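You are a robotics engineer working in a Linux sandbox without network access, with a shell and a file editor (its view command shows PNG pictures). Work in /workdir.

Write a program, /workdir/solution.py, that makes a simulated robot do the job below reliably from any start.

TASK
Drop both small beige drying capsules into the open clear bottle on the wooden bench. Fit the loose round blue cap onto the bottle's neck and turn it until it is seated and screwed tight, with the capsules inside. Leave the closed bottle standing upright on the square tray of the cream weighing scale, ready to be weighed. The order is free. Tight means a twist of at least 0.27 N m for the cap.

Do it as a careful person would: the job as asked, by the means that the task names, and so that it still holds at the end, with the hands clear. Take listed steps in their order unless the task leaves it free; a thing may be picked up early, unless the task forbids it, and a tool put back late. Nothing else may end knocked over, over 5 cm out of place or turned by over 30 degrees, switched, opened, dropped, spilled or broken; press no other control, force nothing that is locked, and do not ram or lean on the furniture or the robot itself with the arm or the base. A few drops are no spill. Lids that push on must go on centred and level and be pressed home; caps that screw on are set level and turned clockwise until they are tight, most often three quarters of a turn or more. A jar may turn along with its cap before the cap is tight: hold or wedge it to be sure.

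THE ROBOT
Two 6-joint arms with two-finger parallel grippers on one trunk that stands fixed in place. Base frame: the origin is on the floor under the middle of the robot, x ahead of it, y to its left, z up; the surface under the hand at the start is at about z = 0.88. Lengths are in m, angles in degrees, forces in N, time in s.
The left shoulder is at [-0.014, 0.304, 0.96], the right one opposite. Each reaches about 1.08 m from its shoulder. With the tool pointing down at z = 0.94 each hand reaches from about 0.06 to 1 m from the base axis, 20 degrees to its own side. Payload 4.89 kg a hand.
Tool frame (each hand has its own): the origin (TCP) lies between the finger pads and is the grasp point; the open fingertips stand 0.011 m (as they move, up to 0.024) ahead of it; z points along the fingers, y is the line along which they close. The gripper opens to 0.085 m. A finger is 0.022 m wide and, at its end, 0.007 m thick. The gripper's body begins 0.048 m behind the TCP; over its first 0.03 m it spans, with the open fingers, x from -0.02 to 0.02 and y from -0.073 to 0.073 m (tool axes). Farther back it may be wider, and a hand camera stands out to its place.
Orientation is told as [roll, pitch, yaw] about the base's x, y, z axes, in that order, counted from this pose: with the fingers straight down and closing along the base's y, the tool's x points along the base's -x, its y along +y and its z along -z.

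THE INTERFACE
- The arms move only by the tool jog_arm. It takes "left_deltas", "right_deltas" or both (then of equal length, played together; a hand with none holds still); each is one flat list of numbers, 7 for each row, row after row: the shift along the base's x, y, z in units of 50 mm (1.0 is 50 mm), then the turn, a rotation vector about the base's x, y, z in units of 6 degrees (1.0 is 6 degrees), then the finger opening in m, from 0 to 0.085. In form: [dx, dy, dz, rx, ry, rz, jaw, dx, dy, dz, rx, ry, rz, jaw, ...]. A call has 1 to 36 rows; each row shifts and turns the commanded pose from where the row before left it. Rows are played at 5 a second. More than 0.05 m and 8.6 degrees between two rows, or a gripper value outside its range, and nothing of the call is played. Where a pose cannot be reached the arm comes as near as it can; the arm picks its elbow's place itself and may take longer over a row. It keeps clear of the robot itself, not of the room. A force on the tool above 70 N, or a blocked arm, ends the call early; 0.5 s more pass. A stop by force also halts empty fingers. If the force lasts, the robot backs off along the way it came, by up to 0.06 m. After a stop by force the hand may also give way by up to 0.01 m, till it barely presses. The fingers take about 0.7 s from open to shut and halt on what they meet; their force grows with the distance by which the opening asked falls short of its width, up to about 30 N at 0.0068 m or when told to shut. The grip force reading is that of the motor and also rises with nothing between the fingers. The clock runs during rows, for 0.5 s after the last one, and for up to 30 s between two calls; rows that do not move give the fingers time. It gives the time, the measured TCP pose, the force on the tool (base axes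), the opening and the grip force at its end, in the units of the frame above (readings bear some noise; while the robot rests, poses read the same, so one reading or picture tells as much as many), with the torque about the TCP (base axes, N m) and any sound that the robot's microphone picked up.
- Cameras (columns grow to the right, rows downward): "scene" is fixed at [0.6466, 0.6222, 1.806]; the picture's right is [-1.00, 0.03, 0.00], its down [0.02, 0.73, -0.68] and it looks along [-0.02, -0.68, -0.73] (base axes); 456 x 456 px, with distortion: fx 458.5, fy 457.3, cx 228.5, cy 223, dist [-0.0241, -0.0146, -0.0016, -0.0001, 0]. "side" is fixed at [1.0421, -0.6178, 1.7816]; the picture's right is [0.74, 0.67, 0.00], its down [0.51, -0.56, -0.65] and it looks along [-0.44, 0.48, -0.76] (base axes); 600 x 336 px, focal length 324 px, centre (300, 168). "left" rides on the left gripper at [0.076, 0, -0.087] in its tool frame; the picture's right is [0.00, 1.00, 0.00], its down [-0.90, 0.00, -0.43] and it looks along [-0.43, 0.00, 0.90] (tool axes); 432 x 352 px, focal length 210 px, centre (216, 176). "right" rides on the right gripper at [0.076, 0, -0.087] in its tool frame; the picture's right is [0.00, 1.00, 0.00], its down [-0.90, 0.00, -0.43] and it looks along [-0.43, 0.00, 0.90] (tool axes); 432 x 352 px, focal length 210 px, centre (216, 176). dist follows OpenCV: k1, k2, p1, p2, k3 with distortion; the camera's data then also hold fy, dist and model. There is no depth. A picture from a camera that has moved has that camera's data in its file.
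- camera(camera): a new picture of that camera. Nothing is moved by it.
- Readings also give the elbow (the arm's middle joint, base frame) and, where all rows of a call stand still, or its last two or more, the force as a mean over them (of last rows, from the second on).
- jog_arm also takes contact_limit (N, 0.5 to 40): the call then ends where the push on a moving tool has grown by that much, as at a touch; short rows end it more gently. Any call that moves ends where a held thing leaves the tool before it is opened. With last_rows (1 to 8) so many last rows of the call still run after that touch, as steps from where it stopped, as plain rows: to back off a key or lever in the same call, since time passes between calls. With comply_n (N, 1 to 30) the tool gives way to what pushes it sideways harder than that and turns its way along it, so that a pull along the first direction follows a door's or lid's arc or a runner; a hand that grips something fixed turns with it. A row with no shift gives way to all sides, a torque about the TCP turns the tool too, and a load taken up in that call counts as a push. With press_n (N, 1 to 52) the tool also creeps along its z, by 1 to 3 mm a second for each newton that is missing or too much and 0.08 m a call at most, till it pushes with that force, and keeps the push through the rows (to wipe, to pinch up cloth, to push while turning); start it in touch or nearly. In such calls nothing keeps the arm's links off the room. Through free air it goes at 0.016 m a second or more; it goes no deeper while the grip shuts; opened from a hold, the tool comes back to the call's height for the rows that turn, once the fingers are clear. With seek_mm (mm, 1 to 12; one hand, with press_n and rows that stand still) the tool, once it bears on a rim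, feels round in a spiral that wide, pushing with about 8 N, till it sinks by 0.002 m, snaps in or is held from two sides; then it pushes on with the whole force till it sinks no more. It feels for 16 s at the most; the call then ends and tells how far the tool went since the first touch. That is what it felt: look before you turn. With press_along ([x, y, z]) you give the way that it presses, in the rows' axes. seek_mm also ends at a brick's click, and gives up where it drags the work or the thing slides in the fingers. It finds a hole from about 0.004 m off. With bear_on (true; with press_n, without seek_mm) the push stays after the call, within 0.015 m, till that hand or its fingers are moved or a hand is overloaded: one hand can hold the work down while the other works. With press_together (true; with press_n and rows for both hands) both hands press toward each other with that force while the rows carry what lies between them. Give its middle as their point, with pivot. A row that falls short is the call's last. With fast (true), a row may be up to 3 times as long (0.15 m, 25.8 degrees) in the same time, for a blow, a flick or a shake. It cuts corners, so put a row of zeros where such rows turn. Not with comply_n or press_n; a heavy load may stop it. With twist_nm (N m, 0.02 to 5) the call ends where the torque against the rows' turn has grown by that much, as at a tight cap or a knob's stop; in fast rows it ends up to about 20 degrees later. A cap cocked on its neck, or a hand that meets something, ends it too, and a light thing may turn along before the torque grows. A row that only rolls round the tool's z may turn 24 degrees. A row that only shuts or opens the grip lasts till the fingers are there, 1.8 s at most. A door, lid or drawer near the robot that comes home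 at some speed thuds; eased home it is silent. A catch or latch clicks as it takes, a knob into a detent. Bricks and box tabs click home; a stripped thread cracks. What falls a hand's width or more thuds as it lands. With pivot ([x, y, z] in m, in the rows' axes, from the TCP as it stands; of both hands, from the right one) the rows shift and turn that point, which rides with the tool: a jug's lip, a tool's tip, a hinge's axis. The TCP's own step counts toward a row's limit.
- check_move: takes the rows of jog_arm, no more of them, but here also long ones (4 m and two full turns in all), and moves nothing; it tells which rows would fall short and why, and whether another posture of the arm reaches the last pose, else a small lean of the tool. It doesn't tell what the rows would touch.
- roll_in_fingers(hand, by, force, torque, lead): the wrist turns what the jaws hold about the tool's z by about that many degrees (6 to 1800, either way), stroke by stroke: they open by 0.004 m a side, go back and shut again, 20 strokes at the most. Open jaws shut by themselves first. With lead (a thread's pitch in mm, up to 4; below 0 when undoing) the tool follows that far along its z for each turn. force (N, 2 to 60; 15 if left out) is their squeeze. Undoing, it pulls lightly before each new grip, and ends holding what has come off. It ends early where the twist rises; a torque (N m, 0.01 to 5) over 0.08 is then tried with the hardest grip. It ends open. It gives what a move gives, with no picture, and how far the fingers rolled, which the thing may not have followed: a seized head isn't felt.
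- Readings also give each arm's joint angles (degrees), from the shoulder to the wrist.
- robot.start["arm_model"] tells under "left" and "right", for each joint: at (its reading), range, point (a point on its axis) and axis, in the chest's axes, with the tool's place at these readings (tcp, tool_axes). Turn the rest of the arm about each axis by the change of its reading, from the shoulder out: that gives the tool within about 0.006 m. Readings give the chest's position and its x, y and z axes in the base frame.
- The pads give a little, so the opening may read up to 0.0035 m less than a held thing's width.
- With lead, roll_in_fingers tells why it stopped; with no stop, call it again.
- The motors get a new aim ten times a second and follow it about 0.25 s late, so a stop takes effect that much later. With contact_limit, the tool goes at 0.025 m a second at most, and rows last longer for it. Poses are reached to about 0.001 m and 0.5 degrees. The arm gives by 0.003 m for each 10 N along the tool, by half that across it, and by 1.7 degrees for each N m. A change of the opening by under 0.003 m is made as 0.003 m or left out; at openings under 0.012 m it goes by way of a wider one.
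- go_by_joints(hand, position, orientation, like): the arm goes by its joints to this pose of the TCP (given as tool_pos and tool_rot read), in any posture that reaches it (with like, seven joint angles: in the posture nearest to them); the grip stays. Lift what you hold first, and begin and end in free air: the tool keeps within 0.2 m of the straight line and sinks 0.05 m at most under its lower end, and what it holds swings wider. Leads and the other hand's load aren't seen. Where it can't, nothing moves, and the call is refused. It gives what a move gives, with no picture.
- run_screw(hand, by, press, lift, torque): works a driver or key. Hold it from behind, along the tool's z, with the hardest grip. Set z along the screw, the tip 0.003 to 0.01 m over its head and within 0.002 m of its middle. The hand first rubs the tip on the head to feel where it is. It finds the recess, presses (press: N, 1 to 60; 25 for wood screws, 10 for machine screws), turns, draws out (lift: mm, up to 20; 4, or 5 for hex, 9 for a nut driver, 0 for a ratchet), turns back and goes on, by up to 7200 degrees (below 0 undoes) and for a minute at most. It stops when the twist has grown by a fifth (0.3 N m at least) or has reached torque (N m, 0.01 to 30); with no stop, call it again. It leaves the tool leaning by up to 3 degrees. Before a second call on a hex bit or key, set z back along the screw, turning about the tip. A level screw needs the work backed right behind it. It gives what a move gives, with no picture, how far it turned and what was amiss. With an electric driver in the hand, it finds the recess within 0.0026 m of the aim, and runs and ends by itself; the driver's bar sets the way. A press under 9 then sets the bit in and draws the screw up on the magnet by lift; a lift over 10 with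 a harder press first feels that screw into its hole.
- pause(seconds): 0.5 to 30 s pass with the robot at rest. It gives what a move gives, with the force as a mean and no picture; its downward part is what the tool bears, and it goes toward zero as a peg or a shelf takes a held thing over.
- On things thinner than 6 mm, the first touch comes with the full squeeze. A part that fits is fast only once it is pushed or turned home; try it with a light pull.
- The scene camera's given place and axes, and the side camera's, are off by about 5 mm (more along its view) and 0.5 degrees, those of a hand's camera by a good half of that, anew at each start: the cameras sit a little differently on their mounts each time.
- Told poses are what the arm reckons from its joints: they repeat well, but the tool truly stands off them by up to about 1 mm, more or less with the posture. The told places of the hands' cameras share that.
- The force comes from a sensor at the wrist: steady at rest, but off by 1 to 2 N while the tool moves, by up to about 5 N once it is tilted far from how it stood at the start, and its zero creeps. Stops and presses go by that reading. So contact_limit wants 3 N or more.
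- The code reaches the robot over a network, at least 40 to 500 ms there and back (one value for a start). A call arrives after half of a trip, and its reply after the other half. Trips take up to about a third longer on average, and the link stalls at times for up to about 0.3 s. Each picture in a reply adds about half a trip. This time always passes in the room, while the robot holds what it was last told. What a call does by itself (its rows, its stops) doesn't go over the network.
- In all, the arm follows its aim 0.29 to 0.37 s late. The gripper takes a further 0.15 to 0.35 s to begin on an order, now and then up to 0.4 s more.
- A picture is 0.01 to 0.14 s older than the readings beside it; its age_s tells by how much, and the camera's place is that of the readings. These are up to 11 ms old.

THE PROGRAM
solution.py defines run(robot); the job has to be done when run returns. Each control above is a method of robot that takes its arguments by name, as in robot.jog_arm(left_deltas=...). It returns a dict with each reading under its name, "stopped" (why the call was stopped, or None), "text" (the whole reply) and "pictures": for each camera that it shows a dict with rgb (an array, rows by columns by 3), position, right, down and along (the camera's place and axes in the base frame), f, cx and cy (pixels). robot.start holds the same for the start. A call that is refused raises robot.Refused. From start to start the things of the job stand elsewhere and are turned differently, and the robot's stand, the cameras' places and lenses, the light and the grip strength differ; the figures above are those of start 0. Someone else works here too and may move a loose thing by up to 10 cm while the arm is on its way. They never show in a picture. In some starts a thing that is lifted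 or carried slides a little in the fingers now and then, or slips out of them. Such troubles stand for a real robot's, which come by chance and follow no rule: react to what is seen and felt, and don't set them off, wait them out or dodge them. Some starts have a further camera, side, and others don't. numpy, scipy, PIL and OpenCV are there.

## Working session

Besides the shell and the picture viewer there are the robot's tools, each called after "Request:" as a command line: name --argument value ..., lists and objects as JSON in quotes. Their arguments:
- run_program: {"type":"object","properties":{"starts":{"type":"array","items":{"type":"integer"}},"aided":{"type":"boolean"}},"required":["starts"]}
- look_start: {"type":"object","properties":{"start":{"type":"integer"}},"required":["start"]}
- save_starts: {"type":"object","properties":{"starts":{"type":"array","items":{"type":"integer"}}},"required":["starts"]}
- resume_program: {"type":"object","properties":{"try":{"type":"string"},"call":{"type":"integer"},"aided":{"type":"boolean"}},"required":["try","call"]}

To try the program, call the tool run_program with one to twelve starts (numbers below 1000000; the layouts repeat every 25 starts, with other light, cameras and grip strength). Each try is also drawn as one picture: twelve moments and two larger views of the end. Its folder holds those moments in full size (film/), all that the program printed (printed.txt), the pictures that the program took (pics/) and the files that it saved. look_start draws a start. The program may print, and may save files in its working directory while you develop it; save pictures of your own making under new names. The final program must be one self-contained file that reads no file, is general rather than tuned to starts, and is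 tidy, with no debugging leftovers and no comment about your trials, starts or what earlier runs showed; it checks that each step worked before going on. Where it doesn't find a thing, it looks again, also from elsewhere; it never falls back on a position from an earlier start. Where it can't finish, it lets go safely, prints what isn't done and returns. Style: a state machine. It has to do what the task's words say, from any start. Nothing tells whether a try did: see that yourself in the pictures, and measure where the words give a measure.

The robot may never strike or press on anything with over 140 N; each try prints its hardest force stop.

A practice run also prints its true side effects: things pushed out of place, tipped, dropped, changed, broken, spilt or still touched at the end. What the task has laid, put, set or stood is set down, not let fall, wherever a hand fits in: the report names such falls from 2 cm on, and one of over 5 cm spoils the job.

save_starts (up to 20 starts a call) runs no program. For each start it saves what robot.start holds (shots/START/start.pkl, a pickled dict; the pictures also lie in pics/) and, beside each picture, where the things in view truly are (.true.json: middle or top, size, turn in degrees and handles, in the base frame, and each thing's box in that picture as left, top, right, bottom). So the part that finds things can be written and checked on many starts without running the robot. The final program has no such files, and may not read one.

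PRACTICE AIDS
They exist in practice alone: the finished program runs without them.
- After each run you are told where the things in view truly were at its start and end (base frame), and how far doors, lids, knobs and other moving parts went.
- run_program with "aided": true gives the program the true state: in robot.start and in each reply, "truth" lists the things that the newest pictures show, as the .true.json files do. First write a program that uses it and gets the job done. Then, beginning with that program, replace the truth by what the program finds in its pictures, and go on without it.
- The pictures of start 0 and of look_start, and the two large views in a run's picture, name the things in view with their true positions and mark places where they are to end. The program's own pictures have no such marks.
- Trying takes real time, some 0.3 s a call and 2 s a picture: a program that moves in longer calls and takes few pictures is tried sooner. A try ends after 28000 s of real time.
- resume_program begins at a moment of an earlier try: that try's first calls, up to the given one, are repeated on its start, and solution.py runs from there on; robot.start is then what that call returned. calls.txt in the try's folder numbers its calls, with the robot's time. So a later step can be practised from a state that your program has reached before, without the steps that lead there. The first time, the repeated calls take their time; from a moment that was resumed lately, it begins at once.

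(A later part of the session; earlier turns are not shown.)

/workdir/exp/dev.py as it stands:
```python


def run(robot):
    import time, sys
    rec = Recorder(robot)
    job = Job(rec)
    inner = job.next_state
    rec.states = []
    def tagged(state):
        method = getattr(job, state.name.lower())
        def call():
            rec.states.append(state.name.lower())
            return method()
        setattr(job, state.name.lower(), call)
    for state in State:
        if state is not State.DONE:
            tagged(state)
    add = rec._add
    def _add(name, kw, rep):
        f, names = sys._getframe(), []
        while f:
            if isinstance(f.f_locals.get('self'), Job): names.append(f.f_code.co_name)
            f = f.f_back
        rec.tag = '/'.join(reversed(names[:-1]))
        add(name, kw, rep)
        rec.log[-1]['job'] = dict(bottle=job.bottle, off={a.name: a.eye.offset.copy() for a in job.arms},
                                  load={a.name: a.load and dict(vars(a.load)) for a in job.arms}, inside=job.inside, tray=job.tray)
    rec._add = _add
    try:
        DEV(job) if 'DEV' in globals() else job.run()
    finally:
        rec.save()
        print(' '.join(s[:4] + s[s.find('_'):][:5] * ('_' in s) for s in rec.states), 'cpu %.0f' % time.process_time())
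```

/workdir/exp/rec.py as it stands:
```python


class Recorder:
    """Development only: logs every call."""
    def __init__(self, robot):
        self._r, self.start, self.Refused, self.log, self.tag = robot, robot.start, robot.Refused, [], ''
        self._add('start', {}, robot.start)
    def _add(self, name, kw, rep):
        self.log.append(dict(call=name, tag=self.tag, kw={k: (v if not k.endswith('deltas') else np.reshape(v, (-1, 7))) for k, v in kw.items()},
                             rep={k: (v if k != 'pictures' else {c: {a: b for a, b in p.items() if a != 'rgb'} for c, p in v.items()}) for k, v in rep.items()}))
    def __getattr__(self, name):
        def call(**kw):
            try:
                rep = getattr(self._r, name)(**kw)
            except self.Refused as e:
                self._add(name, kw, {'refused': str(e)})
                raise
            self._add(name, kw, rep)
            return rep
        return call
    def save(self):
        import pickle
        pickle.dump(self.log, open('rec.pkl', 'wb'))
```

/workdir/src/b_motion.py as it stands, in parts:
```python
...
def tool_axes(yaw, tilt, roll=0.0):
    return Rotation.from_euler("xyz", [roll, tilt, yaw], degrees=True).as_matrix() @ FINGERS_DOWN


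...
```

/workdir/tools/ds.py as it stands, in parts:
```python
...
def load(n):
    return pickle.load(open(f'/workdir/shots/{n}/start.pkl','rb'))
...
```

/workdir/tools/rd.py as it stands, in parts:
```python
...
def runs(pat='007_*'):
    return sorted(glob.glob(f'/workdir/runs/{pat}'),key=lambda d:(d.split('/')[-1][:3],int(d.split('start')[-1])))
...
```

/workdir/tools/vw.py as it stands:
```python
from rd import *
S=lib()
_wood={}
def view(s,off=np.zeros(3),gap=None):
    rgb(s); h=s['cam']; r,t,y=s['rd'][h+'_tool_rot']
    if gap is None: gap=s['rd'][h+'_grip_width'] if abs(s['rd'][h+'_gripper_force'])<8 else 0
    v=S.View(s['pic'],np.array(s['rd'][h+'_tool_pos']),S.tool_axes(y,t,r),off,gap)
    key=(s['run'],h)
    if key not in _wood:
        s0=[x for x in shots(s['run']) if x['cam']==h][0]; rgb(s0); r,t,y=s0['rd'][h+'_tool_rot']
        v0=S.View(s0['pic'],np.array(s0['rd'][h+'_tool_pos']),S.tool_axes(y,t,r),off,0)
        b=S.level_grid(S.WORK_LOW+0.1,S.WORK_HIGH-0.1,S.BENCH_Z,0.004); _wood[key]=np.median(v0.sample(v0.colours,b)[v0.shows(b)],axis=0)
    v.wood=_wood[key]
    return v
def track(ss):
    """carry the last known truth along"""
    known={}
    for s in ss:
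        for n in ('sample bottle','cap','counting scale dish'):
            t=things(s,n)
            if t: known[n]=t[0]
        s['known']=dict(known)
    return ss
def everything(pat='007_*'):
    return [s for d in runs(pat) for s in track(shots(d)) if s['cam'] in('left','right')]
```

Request:
run_program --starts '[7,23]' --aided true

```text
start 7: the program ran to its end; ended at 282 s after 131 calls; force stops 0; side effects: none; picture: runs/008_start7/film.png
truly, at the start (base frame, m): desiccant capsule middle [0.314, 0.08, 0.895], turned -63.0 degrees; sample bottle middle [0.605, 0.005, 0.948], turned -77.0 degrees; desiccant capsule middle [0.444, -0.077, 0.895], turned 154.0 degrees; counting scale dish top [0.97, -0.17, 0.975], turned -90.0 degrees; cap middle [0.406, 0.19, 0.893], turned -90.0 degrees; hex bolt middle [0.58, -0.174, 0.887], turned -89.0 degrees; large nut middle [0.592, -0.097, 0.888], turned -96.0 degrees; sanding block middle [0.496, 0.31, 0.895], turned -10.0 degrees; ground spacer middle [0.576, 0.2, 0.886], turned -78.0 degrees; hex bolt middle [0.618, -0.307, 0.887], turned -91.0 degrees; large nut middle [0.682, -0.096, 0.888], turned -97.0 degrees; hex bolt middle [0.703, -0.174, 0.887], turned -83.0 degrees; large nut middle [0.683, -0.05, 0.888], turned -96.0 degrees; hex bolt middle [0.669, -0.307, 0.887], turned -96.0 degrees
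truly, at the end (base frame, m): desiccant capsule middle [0.958, -0.167, 0.994], turned -88.0 degrees; sample bottle middle [0.961, -0.177, 1.042], turned -94.0 degrees; desiccant capsule middle [0.966, -0.194, 0.994], turned -147.0 degrees; counting scale dish top [0.97, -0.17, 0.974], turned -90.0 degrees; cap middle [0.961, -0.177, 1.103], turned -48.0 degrees; counting scale zero button middle [0.805, -0.195, 0.93], slid to -0.0 (shut 0.0, open 0.004); counting scale piece dial middle [0.798, -0.258, 0.922], turned to 0.0 degrees (shut 0.0, open 180.0); counting scale pan middle [0.97, -0.17, 0.978], slid to 0.0011 (shut -0.003, open 0.014); counting scale switch middle [0.87, -0.312, 0.922], turned to -0.0 degrees (shut 0.0, open 90.0); hex bolt middle [0.703, -0.174, 0.887], turned -83.0 degrees; large nut middle [0.682, -0.096, 0.888], turned -97.0 degrees; hex bolt middle [0.669, -0.307, 0.887], turned -96.0 degrees; large nut middle [0.729, -0.051, 0.888], turned -86.0 degrees; large nut middle [0.683, -0.05, 0.888], turned -96.0 degrees; hex bolt middle [0.618, -0.307, 0.887], turned -91.0 degrees; hex bolt middle [0.58, -0.174, 0.887], turned -89.0 degrees
truly, parts that move: thickness gauge switch turns from 0 (shut) to 90 (open) degrees: 0 at the start, 0 to 0 on the way, 0 at the end; thickness gauge lever turns from 0 (shut) to 70 (open) degrees: -0 at the start, -0 to -0 on the way, -0 at the end; thickness gauge plunger slides from 0 (shut) to 58 (open) mm: -0 at the start, -0 to -0 on the way, -0 at the end; hand tapper crank turns from 0 (shut) to 2345 (open) degrees: 0 at the start, 0 to 0 on the way, 0 at the end; hand tapper spindle slides from 0 (shut) to 11 (open) mm: 0 at the start, 0 to 0 on the way, 0 at the end; dowel collar steel dowel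 slides from 0 (shut) to 13 (open) mm: 0 at the start, 0 to 0 on the way, 0 at the end; counting scale zero button slides from 0 (shut) to 4 (open) mm: -0 at the start, -0 to -0 on the way, -0 at the end; counting scale piece dial turns from 0 (shut) to 180 (open) degrees: 0 at the start, 0 to 0 on the way, 0 at the end
The cap went round by 412 degrees and took 0.47 N m.
Done: the closed bottle stands on the tray with both capsules in it.
surv find_tray pick_caps drop_caps pick_caps drop_caps hold_bott pick_cap seat_cap scre_cap carr_bott cpu 4

start 23: the program ran to its end; ended at 336 s after 149 calls; force stops 0; side effects: none; picture: runs/008_start23/film.png
truly, at the start (base frame, m): desiccant capsule middle [0.383, -0.367, 0.895], turned 24.0 degrees; sample bottle middle [0.356, -0.193, 0.948], turned -156.0 degrees; desiccant capsule middle [0.328, -0.033, 0.895], turned -103.0 degrees; counting scale dish top [0.87, -0.22, 0.975], turned -90.0 degrees; battery pack middle [0.58, -0.48, 0.909], turned -90.0 degrees; cap middle [0.346, 0.14, 0.893], turned -90.0 degrees; battery pack middle [0.6, -0.59, 0.909], turned -90.0 degrees; ground spacer middle [0.516, 0.15, 0.886], turned -78.0 degrees; large nut middle [0.492, -0.147, 0.888], turned -96.0 degrees; hex bolt middle [0.518, -0.357, 0.887], turned -91.0 degrees; hex bolt middle [0.569, -0.357, 0.887], turned -96.0 degrees; large nut middle [0.583, -0.1, 0.888], turned -96.0 degrees; sanding block middle [0.436, 0.26, 0.895], turned -10.0 degrees; large nut middle [0.582, -0.146, 0.888], turned -97.0 degrees; hex bolt middle [0.48, -0.224, 0.887], turned -89.0 degrees; counting scale piece dial middle [0.698, -0.308, 0.922], turned to 0.0 degrees (shut 0.0, open 180.0)
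truly, at the end (base frame, m): desiccant capsule middle [0.861, -0.228, 0.994], turned -118.0 degrees; sample bottle middle [0.864, -0.221, 1.042], turned -166.0 degrees; desiccant capsule middle [0.857, -0.208, 0.988], turned -94.0 degrees; counting scale dish top [0.87, -0.22, 0.974], turned -90.0 degrees; cap middle [0.864, -0.221, 1.103], turned -38.0 degrees; counting scale zero button middle [0.705, -0.245, 0.93], slid to -0.0 (shut 0.0, open 0.004); counting scale piece dial middle [0.698, -0.308, 0.922], turned to 0.0 degrees (shut 0.0, open 180.0); counting scale pan middle [0.87, -0.22, 0.978], slid to 0.0011 (shut -0.003, open 0.014); counting scale switch middle [0.77, -0.362, 0.922], turned to -0.0 degrees (shut 0.0, open 90.0); hex bolt middle [0.603, -0.224, 0.887], turned -83.0 degrees; large nut middle [0.582, -0.146, 0.888], turned -97.0 degrees; large nut middle [0.629, -0.101, 0.888], turned -86.0 degrees; hex bolt middle [0.569, -0.357, 0.887], turned -96.0 degrees; large nut middle [0.583, -0.1, 0.888], turned -96.0 degrees; hex bolt middle [0.518, -0.357, 0.887], turned -91.0 degrees; hex bolt middle [0.48, -0.224, 0.887], turned -89.0 degrees
truly, parts that move: counting scale piece dial turns from 0 (shut) to 180 (open) degrees: 0 at the start, 0 to 0 on the way, 0 at the end; thickness gauge switch turns from 0 (shut) to 90 (open) degrees: 0 at the start, 0 to 0 on the way, 0 at the end; hand tapper crank turns from 0 (shut) to 2345 (open) degrees: 0 at the start, 0 to 0 on the way, 0 at the end; thickness gauge lever turns from 0 (shut) to 70 (open) degrees: -0 at the start, -0 to -0 on the way, -0 at the end; thickness gauge plunger slides from 0 (shut) to 58 (open) mm: -0 at the start, -0 to -0 on the way, -0 at the end; hand tapper spindle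 slides from 0 (shut) to 11 (open) mm: 0 at the start, 0 to 0 on the way, 0 at the end; hand tapper oiler button slides from 0 (shut) to 4 (open) mm: -0 at the start, -0 to -0 on the way, -0 at the end; hand tapper carriage slides from 0 (shut) to 100 (open) mm: 0 at the start, 0 to 0 on the way, 0 at the end
The cap went round by 411 degrees and took 0.53 N m.
Done: the closed bottle stands on the tray with both capsules in it.
surv find_tray shif_bott pick_caps drop_caps pick_caps drop_caps hold_bott pick_cap seat_cap scre_cap carr_bott cpu 4
```

View /workdir/runs/008_start23/film.png

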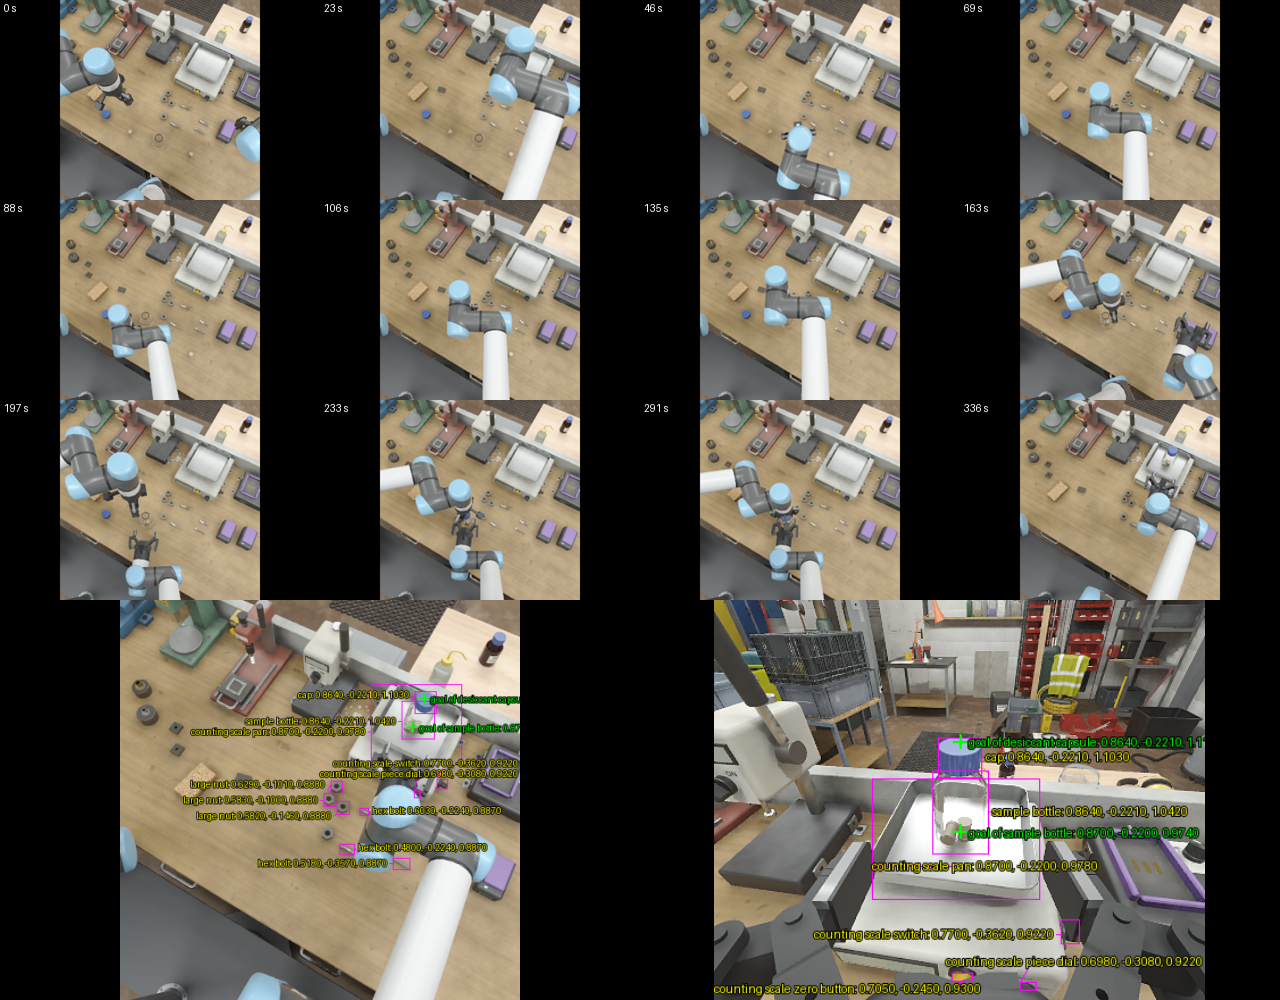

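```bash
cd /workdir && cat > tools/acc.py <<'E'
import sys; sys.path.insert(0,'/workdir/tools')
from vw import *
np.set_printoptions(precision=1,suppress=True,linewidth=200)
for d in runs(sys.argv[1]):
    log=pickle.load(open(d+'/rec.pkl','rb')); rd=dict(log[0]['rep']); T={}; out=[]; seat=None
    for i,e in enumerate(log[1:],1):
        r=e['rep']; rd.update(r); tag=e['tag']
        for t in r.get('truth',[]) if e['call']=='camera' else []:
            if t['name'] in('cap','sample bottle'): T[t['name']]=np.array(t['centre'])
        if e['call']=='jog_arm' and 'contact_limit' in e['kw']:
            h='left' if 'left_deltas' in e['kw'] else 'right'; ro,ti,ya=rd[h+'_tool_rot']; A=S.tool_axes(ya,ti,ro); p=np.array(rd[h+'_tool_pos'])
            if tag=='drop_capsule' and T: out.append('drop %s'%((e['job']['bottle']-T['sample bottle'])[:2]*1e3))
            if tag=='seat_cap':
                pl=e['job']['load']['left']['place']
                out.append('seat ring %s place %s tcp-b %s z %.4f F %s'%((e['job']['bottle']-T['sample bottle'])[:2]*1e3 if T else '',pl*1e3,(p-e['job']['bottle'])[:2]*1e3,p[2],np.array(rd['left_contact_force'])))
            if tag=='carry_bottle/set_down': out.append('set foot %.1f'%(((p+A@e['job']['load']['right']['place'])[2]-0.975)*1e3))
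        if 'seek_mm' in e['kw']: out.append('SEEK')
    print(d.split('/')[-1],'L',e['job']['off']['left']*1e3,'R',e['job']['off']['right']*1e3,'|',' | '.join(out))
E
python3 tools/acc.py '008_*'
```

```text
008_start7 L [ 1.  -0.9 -1.4] R [-2.8  4.3 -0.6] | drop [ 0.  -0.4] | drop [-0.1  0.1] | seat ring [-0.2 -0.1] place [ 0.2 -0.3 15.4] tcp-b [-0.3  0.1] z 1.0441 F [0.1 0.2 1. ] | SEEK | set foot -0.4
008_start23 L [-2.  -0.3  3. ] R [0.8 0.7 1.5] | drop [0.4 0.4] | drop [0.5 0.4] | seat ring [-0.3 -1.3] place [ 0.1  0.4 15.1] tcp-b [ 0.8 -0.1] z 1.0433 F [ 0.4 -0.1  1. ] | SEEK | set foot 0.4
```

```bash
cd /workdir && ls && ls runs | tail -8 && cat build.sh && cat src/a_head.py src/b_motion.py
```

```text
build.sh
exp
pics
runs
shots
solution.py
src
start0
tools
view
007_start22
007_start23
007_start3
007_start4
007_start5
007_start6
008_start23
008_start7
#!/bin/bash
# build.sh [dev [extra.py]]
cd /workdir
if [ "$1" = dev ]; then cat src/*.py exp/rec.py exp/dev.py $2 > solution.py; else cat src/*.py > solution.py; fi
python3 -c "import ast;ast.parse(open('solution.py').read())" && wc -l solution.py
"""Drop two drying capsules into a bottle, screw its cap tight and stand it on the scale."""

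import enum
import math
from dataclasses import dataclass, replace
from functools import cached_property

import cv2
import numpy as np
from scipy.optimize import least_squares
from scipy.spatial.transform import Rotation

# Sizes of the things, in m.
BENCH_Z = 0.88
BOTTLE_R, BOTTLE_H, NECK_R = 0.035, 0.136, 0.0187
MOUTH_Z = BENCH_Z + BOTTLE_H
CAPSULE_R, CAPSULE_H = 0.010, 0.030
CAP_R, CAP_H = 0.0235, 0.026
CAP_SET, CAP_TIGHT = 0.133, 0.129       # the cap's middle over the bottle's foot: set on, and screwed down
TRAY_Z, TRAY_RIM_Z = 0.975, 1.013

# The part of the bench that the hands work on.
WORK_LOW, WORK_HIGH = np.array([0.19, -0.50]), np.array([0.84, 0.40])

# The hands.
WIDE = 0.085            # widest opening of the fingers
CLEAR_Z = 1.08          # a hand with a small thing in it passes over the bottle at this height
SIDE_CLEAR_Z = 1.11     # and a hand that lies on its side at this one
HOLD_TILT = 78.0        # tilt of the hand that holds the bottle from the side
HOLD_HEIGHT = 0.058     # where it holds it, above the bottle's foot

UP = np.array([0.0, 0.0, 1.0])
FINGERS_DOWN = np.diag([-1.0, 1.0, -1.0])


class Trouble(Exception):
    """A step did not work; the state machine decides how to go on."""


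class Slipped(Trouble):
    """A held thing has left the fingers."""

    def __init__(self, name, where):
        super().__init__(f"the {name} slipped out of the fingers")
        self.name, self.where = name, where


def norm(vector):
    return float(np.linalg.norm(vector))


def heading(degrees):
    return np.array([math.cos(math.radians(degrees)), math.sin(math.radians(degrees)), 0.0])


def bearing(vector):
    return math.degrees(math.atan2(vector[1], vector[0]))


def at_height(point, z):
    return np.array([point[0], point[1], z])


def apart(a, b):
    """Horizontal distance between two points."""
    return math.hypot(a[0] - b[0], a[1] - b[1])



def around(point, reach):
    """The stretch of the bench round a point."""
    return np.maximum(point[:2] - reach, WORK_LOW), np.minimum(point[:2] + reach, WORK_HIGH)

# ---------------------------------------------------------------- moving

def tool_axes(yaw, tilt, roll=0.0):
    return Rotation.from_euler("xyz", [roll, tilt, yaw], degrees=True).as_matrix() @ FINGERS_DOWN


@dataclass(frozen=True)
class Pose:
    """A TCP pose whose fingers close level: tilted about their closing line, then yawed."""

    at: np.ndarray
    yaw: float = 0.0
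    tilt: float = 0.0

    @property
    def axes(self):
        return tool_axes(self.yaw, self.tilt)

    def shifted(self, by):
        return replace(self, at=self.at + by)

    def lifted_to(self, z):
        return replace(self, at=at_height(self.at, z))

    def backed(self, distance):
        return self.shifted(-distance * self.axes[:, 2])

    def towards(self, goal, share):
        return Pose(self.at + share * (goal.at - self.at), self.yaw + share * (goal.yaw - self.yaw),
                    self.tilt + share * (goal.tilt - self.tilt))


class Chain:
    """Kinematics of one arm, from the robot's own model of it."""

    def __init__(self, start, hand):
        model = start["arm_model"][hand]
        axes, origin = np.array(start["chest axes"]).T, np.array(start["chest position"])
        self.used = [i for i, axis in enumerate(model["axis"]) if norm(axis) > 0.5]
        self.rest = np.array(model["at"])[self.used]
        self.limits = np.array(model["range"])[self.used]
        self.points = np.array(model["point"])[self.used] @ axes.T + origin
        self.axes = np.array(model["axis"])[self.used] @ axes.T
        self.axes /= np.linalg.norm(self.axes, axis=1, keepdims=True)
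        self.tcp = axes @ model["tcp"] + origin
        self.tool = Rotation.from_matrix(axes @ np.array(model["tool_axes"]).T).as_matrix()
        self.base = self.points[0]

    def forward(self, angles):
        """TCP, tool axes, and a point and the direction of each joint's axis."""
        turns = Rotation.from_rotvec(self.axes * (angles - self.rest)[:, None], degrees=True).as_matrix()
        turn, shift, points, axes = np.eye(3), np.zeros(3), [], []
        for point, axis, own in zip(self.points, self.axes, turns):
            points.append(turn @ point + shift)
            axes.append(turn @ axis)
            shift, turn = shift + turn @ (point - own @ point), turn @ own
        return turn @ self.tcp + shift, turn @ self.tool, np.array(points), np.array(axes)

    def solve(self, pose):
        """Joint angles for a pose, well inside their ranges, or None.

        A hand that comes from the side has its wrist flipped, which keeps the wrist off the bench.
        """
        sideways = pose.tilt > 50
        azimuth = bearing(pose.at - self.base)
        sense = self.axes[0][2]
        roll = 0.0 if sideways else sense * (azimuth - pose.yaw)
        wrist = -1 if sideways else 1
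        angles = np.array([sense * azimuth - 15, 15, 100, 20 if sideways else 110, 90 * wrist, roll])
        goal = pose.axes
        for _ in range(30):
            tcp, tool, points, axes = self.forward(angles)
            miss = np.r_[pose.at - tcp, 0.3 * Rotation.from_matrix(goal @ tool.T).as_rotvec()]
            if norm(miss) < 3e-4:
                inside = np.all((angles > self.limits[:, 0] + 6) & (angles < self.limits[:, 1] - 6))
                bent = 14 < angles[2] < (147 if sideways else 156) and 25 < angles[4] * wrist < 155
                elbow = points[2]
                off_trunk = (elbow[0] > 0.0 or abs(elbow[1]) > 0.25) and not (sideways and angles[0] > 65)
                return angles if inside and bent and off_trunk else None
            jacobian = np.vstack([np.cross(axes, tcp - points).T, 0.3 * axes.T])
            step = np.degrees(jacobian.T @ np.linalg.solve(jacobian @ jacobian.T + 1e-4 * np.eye(6), miss))
            angles = angles + step * min(1.0, 25 / np.abs(step).max())
        return None

    def flipped(self, told):
        return told[self.used[4]] < 0

    def as_told(self, angles):
        told = np.zeros(7)
        told[self.used] = angles
        return told.tolist()


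@dataclass
class Load:
    """What a hand holds."""

    name: str
    width: float            # the fingers' opening on it
    place: np.ndarray       # its middle, in the tool frame
    tilt: float             # the hand's tilt at which it is upright


class Arm:
    """One arm with its gripper and camera. Both arms share the newest readings."""

    def __init__(self, robot, name, readings, rest):
        self.robot, self.name, self.readings, self.rest = robot, name, readings, rest
        self.chain, self.eye, self.load = Chain(robot.start, name), Eye(self), None
        self.opening = min(WIDE, self.width)
        self.yaw = readings[name + "_tool_rot"][2]

    @property
    def position(self):
        return np.array(self.readings[self.name + "_tool_pos"])

    @property
    def axes(self):
        roll, tilt, yaw = self.readings[self.name + "_tool_rot"]
        return tool_axes(yaw, tilt, roll)

    @property
    def pose(self):
        _, tilt, yaw = self.readings[self.name + "_tool_rot"]
        return Pose(self.position, self.yaw + (yaw - self.yaw + 180) % 360 - 180, tilt)

    @property
    def width(self):
        return self.readings[self.name + "_grip_width"]

    @property
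    def force(self):
        return np.array(self.readings[self.name + "_contact_force"])

    @property
    def torque(self):
        return np.array(self.readings[self.name + "_torque"])

    @property
    def sideways(self):
        return self.chain.flipped(self.readings[self.name + "_joint angles"])

    def reaches(self, *poses):
        return all(self.chain.solve(pose) is not None for pose in poses)

    def call(self, control, **arguments):
        try:
            reply = getattr(self.robot, control)(**arguments)
        except self.robot.Refused as refusal:
            raise Trouble(f"the {self.name} arm refused a move: {refusal}") from refusal
        self.readings.update(reply)
        if self.load and ("left the tool" in (reply["stopped"] or "") or self.width < self.load.width - 0.005):
            name, self.load = self.load.name, None
            raise Slipped(name, self.position)
        return reply

    def play(self, steps, **options):
        """Plays rows of (shift in m, rotation vector in degrees)."""
        rows = [[*(np.asarray(shift) / 0.05), *(np.asarray(turn) / 6), self.opening] for shift, turn in steps]
        return self.call("jog_arm", **{self.name + "_deltas": np.ravel(rows).tolist()}, **options)

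    def grip(self, opening):
        self.opening = opening
        return self.play([(np.zeros(3), np.zeros(3))])

    def take(self, name, width, centre, tilt):
        """Closes the fingers on a thing of this width, firmly unless it is small."""
        self.grip(width - 0.008 if width < 0.03 else 0.0)
        if not width - 0.004 < self.width < width + 0.003:
            found = self.width
            self.grip(min(WIDE, width + 0.025))
            raise Trouble(f"the fingers closed to {found * 1000:.0f} mm, which is not the {name}")
        place = self.axes.T @ (centre - self.position)
        self.load = Load(name, self.width, place * [1, 0, 1], tilt)

    def release(self, opening):
        self.load = None
        self.grip(opening)

    def bearing_load(self, at, yaw):
        """The pose that has the held thing upright, with its middle at a point."""
        pose = Pose(at, yaw, self.load.tilt)
        return pose.shifted(-pose.axes @ self.load.place)

    def move(self, goal, speed=0.22, opening=None):
        """Goes straight to a pose through free air, easing in and out."""
        if opening is not None:
            self.opening = opening
        start = self.pose
        turn = math.hypot(goal.yaw - start.yaw, goal.tilt - start.tilt)
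        rows = math.ceil(1.5 * max(norm(goal.at - start.at) / (speed / 5), turn / 8, 1.0))
        legs = math.ceil(rows / 34)
        rows = math.ceil(rows / legs)
        for leg in range(legs):
            start, end = self.pose, self.pose.towards(goal, 1 / (legs - leg))
            steps, at, axes = [], self.position, self.axes
            for share in np.arange(1, rows + 1) / rows:
                pose = start.towards(end, share * share * (3 - 2 * share))
                steps.append((pose.at - at, Rotation.from_matrix(pose.axes @ axes.T).as_rotvec(degrees=True)))
                at, axes = pose.at, pose.axes
            reply = self.play(steps + [(np.zeros(3), np.zeros(3))])
            self.yaw = end.yaw
            if reply["stopped"] or norm(self.position - end.at) > 0.008:
                raise Trouble(f"the {self.name} hand did not get there: {reply['stopped'] or 'it fell short'}")

    def settle_on(self, goal):
        """Takes out what is left between the hand and a pose it has just gone to."""
        for _ in range(2):
            if norm(goal.at - self.position) > 0.0004:
                self.move(goal)

    def travel(self, goal, speed=0.22, opening=None):
        """Goes to a pose over the top of everything on the bench."""
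        height = max(CLEAR_Z, min(self.position[2], goal.at[2]))
        if self.position[2] < height - 0.005:
            self.move(self.pose.lifted_to(height), speed)
        self.move(goal.lifted_to(max(height, goal.at[2])), speed, opening)
        if goal.at[2] < height:
            self.move(goal, speed)

    def feel(self, shift, limit, step=0.003):
        """Shifts the hand until it touches something; tells whether it did."""
        rows = min(36, math.ceil(norm(shift) / step))
        return bool(self.play([(shift / rows, np.zeros(3))] * rows, contact_limit=limit)["stopped"])

    def turn(self, degrees, **options):
        """Turns the held thing about its upright axis; tells whether something stopped that."""
        rows, yaw = math.ceil(abs(degrees) / 5), self.pose.yaw
        pivot = at_height(self.axes @ self.load.place, 0).tolist()
        self.yaw = yaw + degrees / 2
        stopped = self.play([(np.zeros(3), UP * degrees / rows)] * rows, pivot=pivot, **options)["stopped"]
        self.yaw = self.pose.yaw
        return bool(stopped)

    def swing(self, goal):
        """Changes between the wrist's two postures, in free air."""
        angles = self.chain.solve(goal)
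        if angles is None:
            raise Trouble(f"the {self.name} arm cannot reach its new posture")
        self.call("go_by_joints", hand=self.name, position=goal.at.tolist(), like=self.chain.as_told(angles),
                  orientation=[0.0, goal.tilt, (goal.yaw + 180) % 360 - 180])
        self.yaw = goal.yaw
        if norm(self.position - goal.at) > 0.01:
            raise Trouble(f"the {self.name} arm did not get into its new posture")


def hand_balls(opening):
    """The hand, its camera and the wrist as balls (x, y, z, radius) in the tool frame."""
    half = opening / 2
    balls = [(0, 0, -0.072, 0.026), (0, 0, -0.105, 0.040), (0, 0, -0.14, 0.044), (0, 0, -0.19, 0.046),
             (0, 0, -0.242, 0.065), (0.081, 0, -0.098, 0.032), (0.05, 0, -0.12, 0.02)]
    for side in (-1, 1):
        balls += [(x, side * (half + 0.005), z, 0.006) for x in (-0.006, 0.006) for z in (0.015, 0.003)]
        balls += [(0, side * (half + 0.010), -0.015, 0.013), (0, side * (half / 2 + 0.030), -0.040, 0.018),
                  (0, side * 0.052, -0.066, 0.021)]
    return np.array(balls, dtype=float)


def hand_posts(pose, opening):
    """A hand as upright posts, for the other hand to keep off."""
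    balls = hand_balls(opening)
    centres = balls[:, :3] @ pose.axes.T + pose.at
    return np.c_[centres[:, :2], balls[:, 3], centres[:, 2] + balls[:, 3]].tolist()


def bottle_posts(at):
    """The bottle as upright posts (x, y, radius, top)."""
    return [(at[0], at[1], radius, BENCH_Z + height)
            for radius, height in ((BOTTLE_R, 0.098), (0.029, 0.110), (0.021, BOTTLE_H))]


def clearance(pose, opening, posts):
    """Least gap between the hand at a pose and some upright posts."""
    balls, posts = hand_balls(opening), np.reshape(posts, (-1, 4))
    centres = balls[:, :3] @ pose.axes.T + pose.at
    beside = np.linalg.norm(centres[:, None, :2] - posts[None, :, :2], axis=2) - posts[:, 2]
    above = centres[:, None, 2] - posts[:, 3]
    gaps = np.where(above > 0, np.hypot(np.maximum(beside, 0), above), beside) - balls[:, 3:]
    return float(gaps.min(initial=1.0))
```

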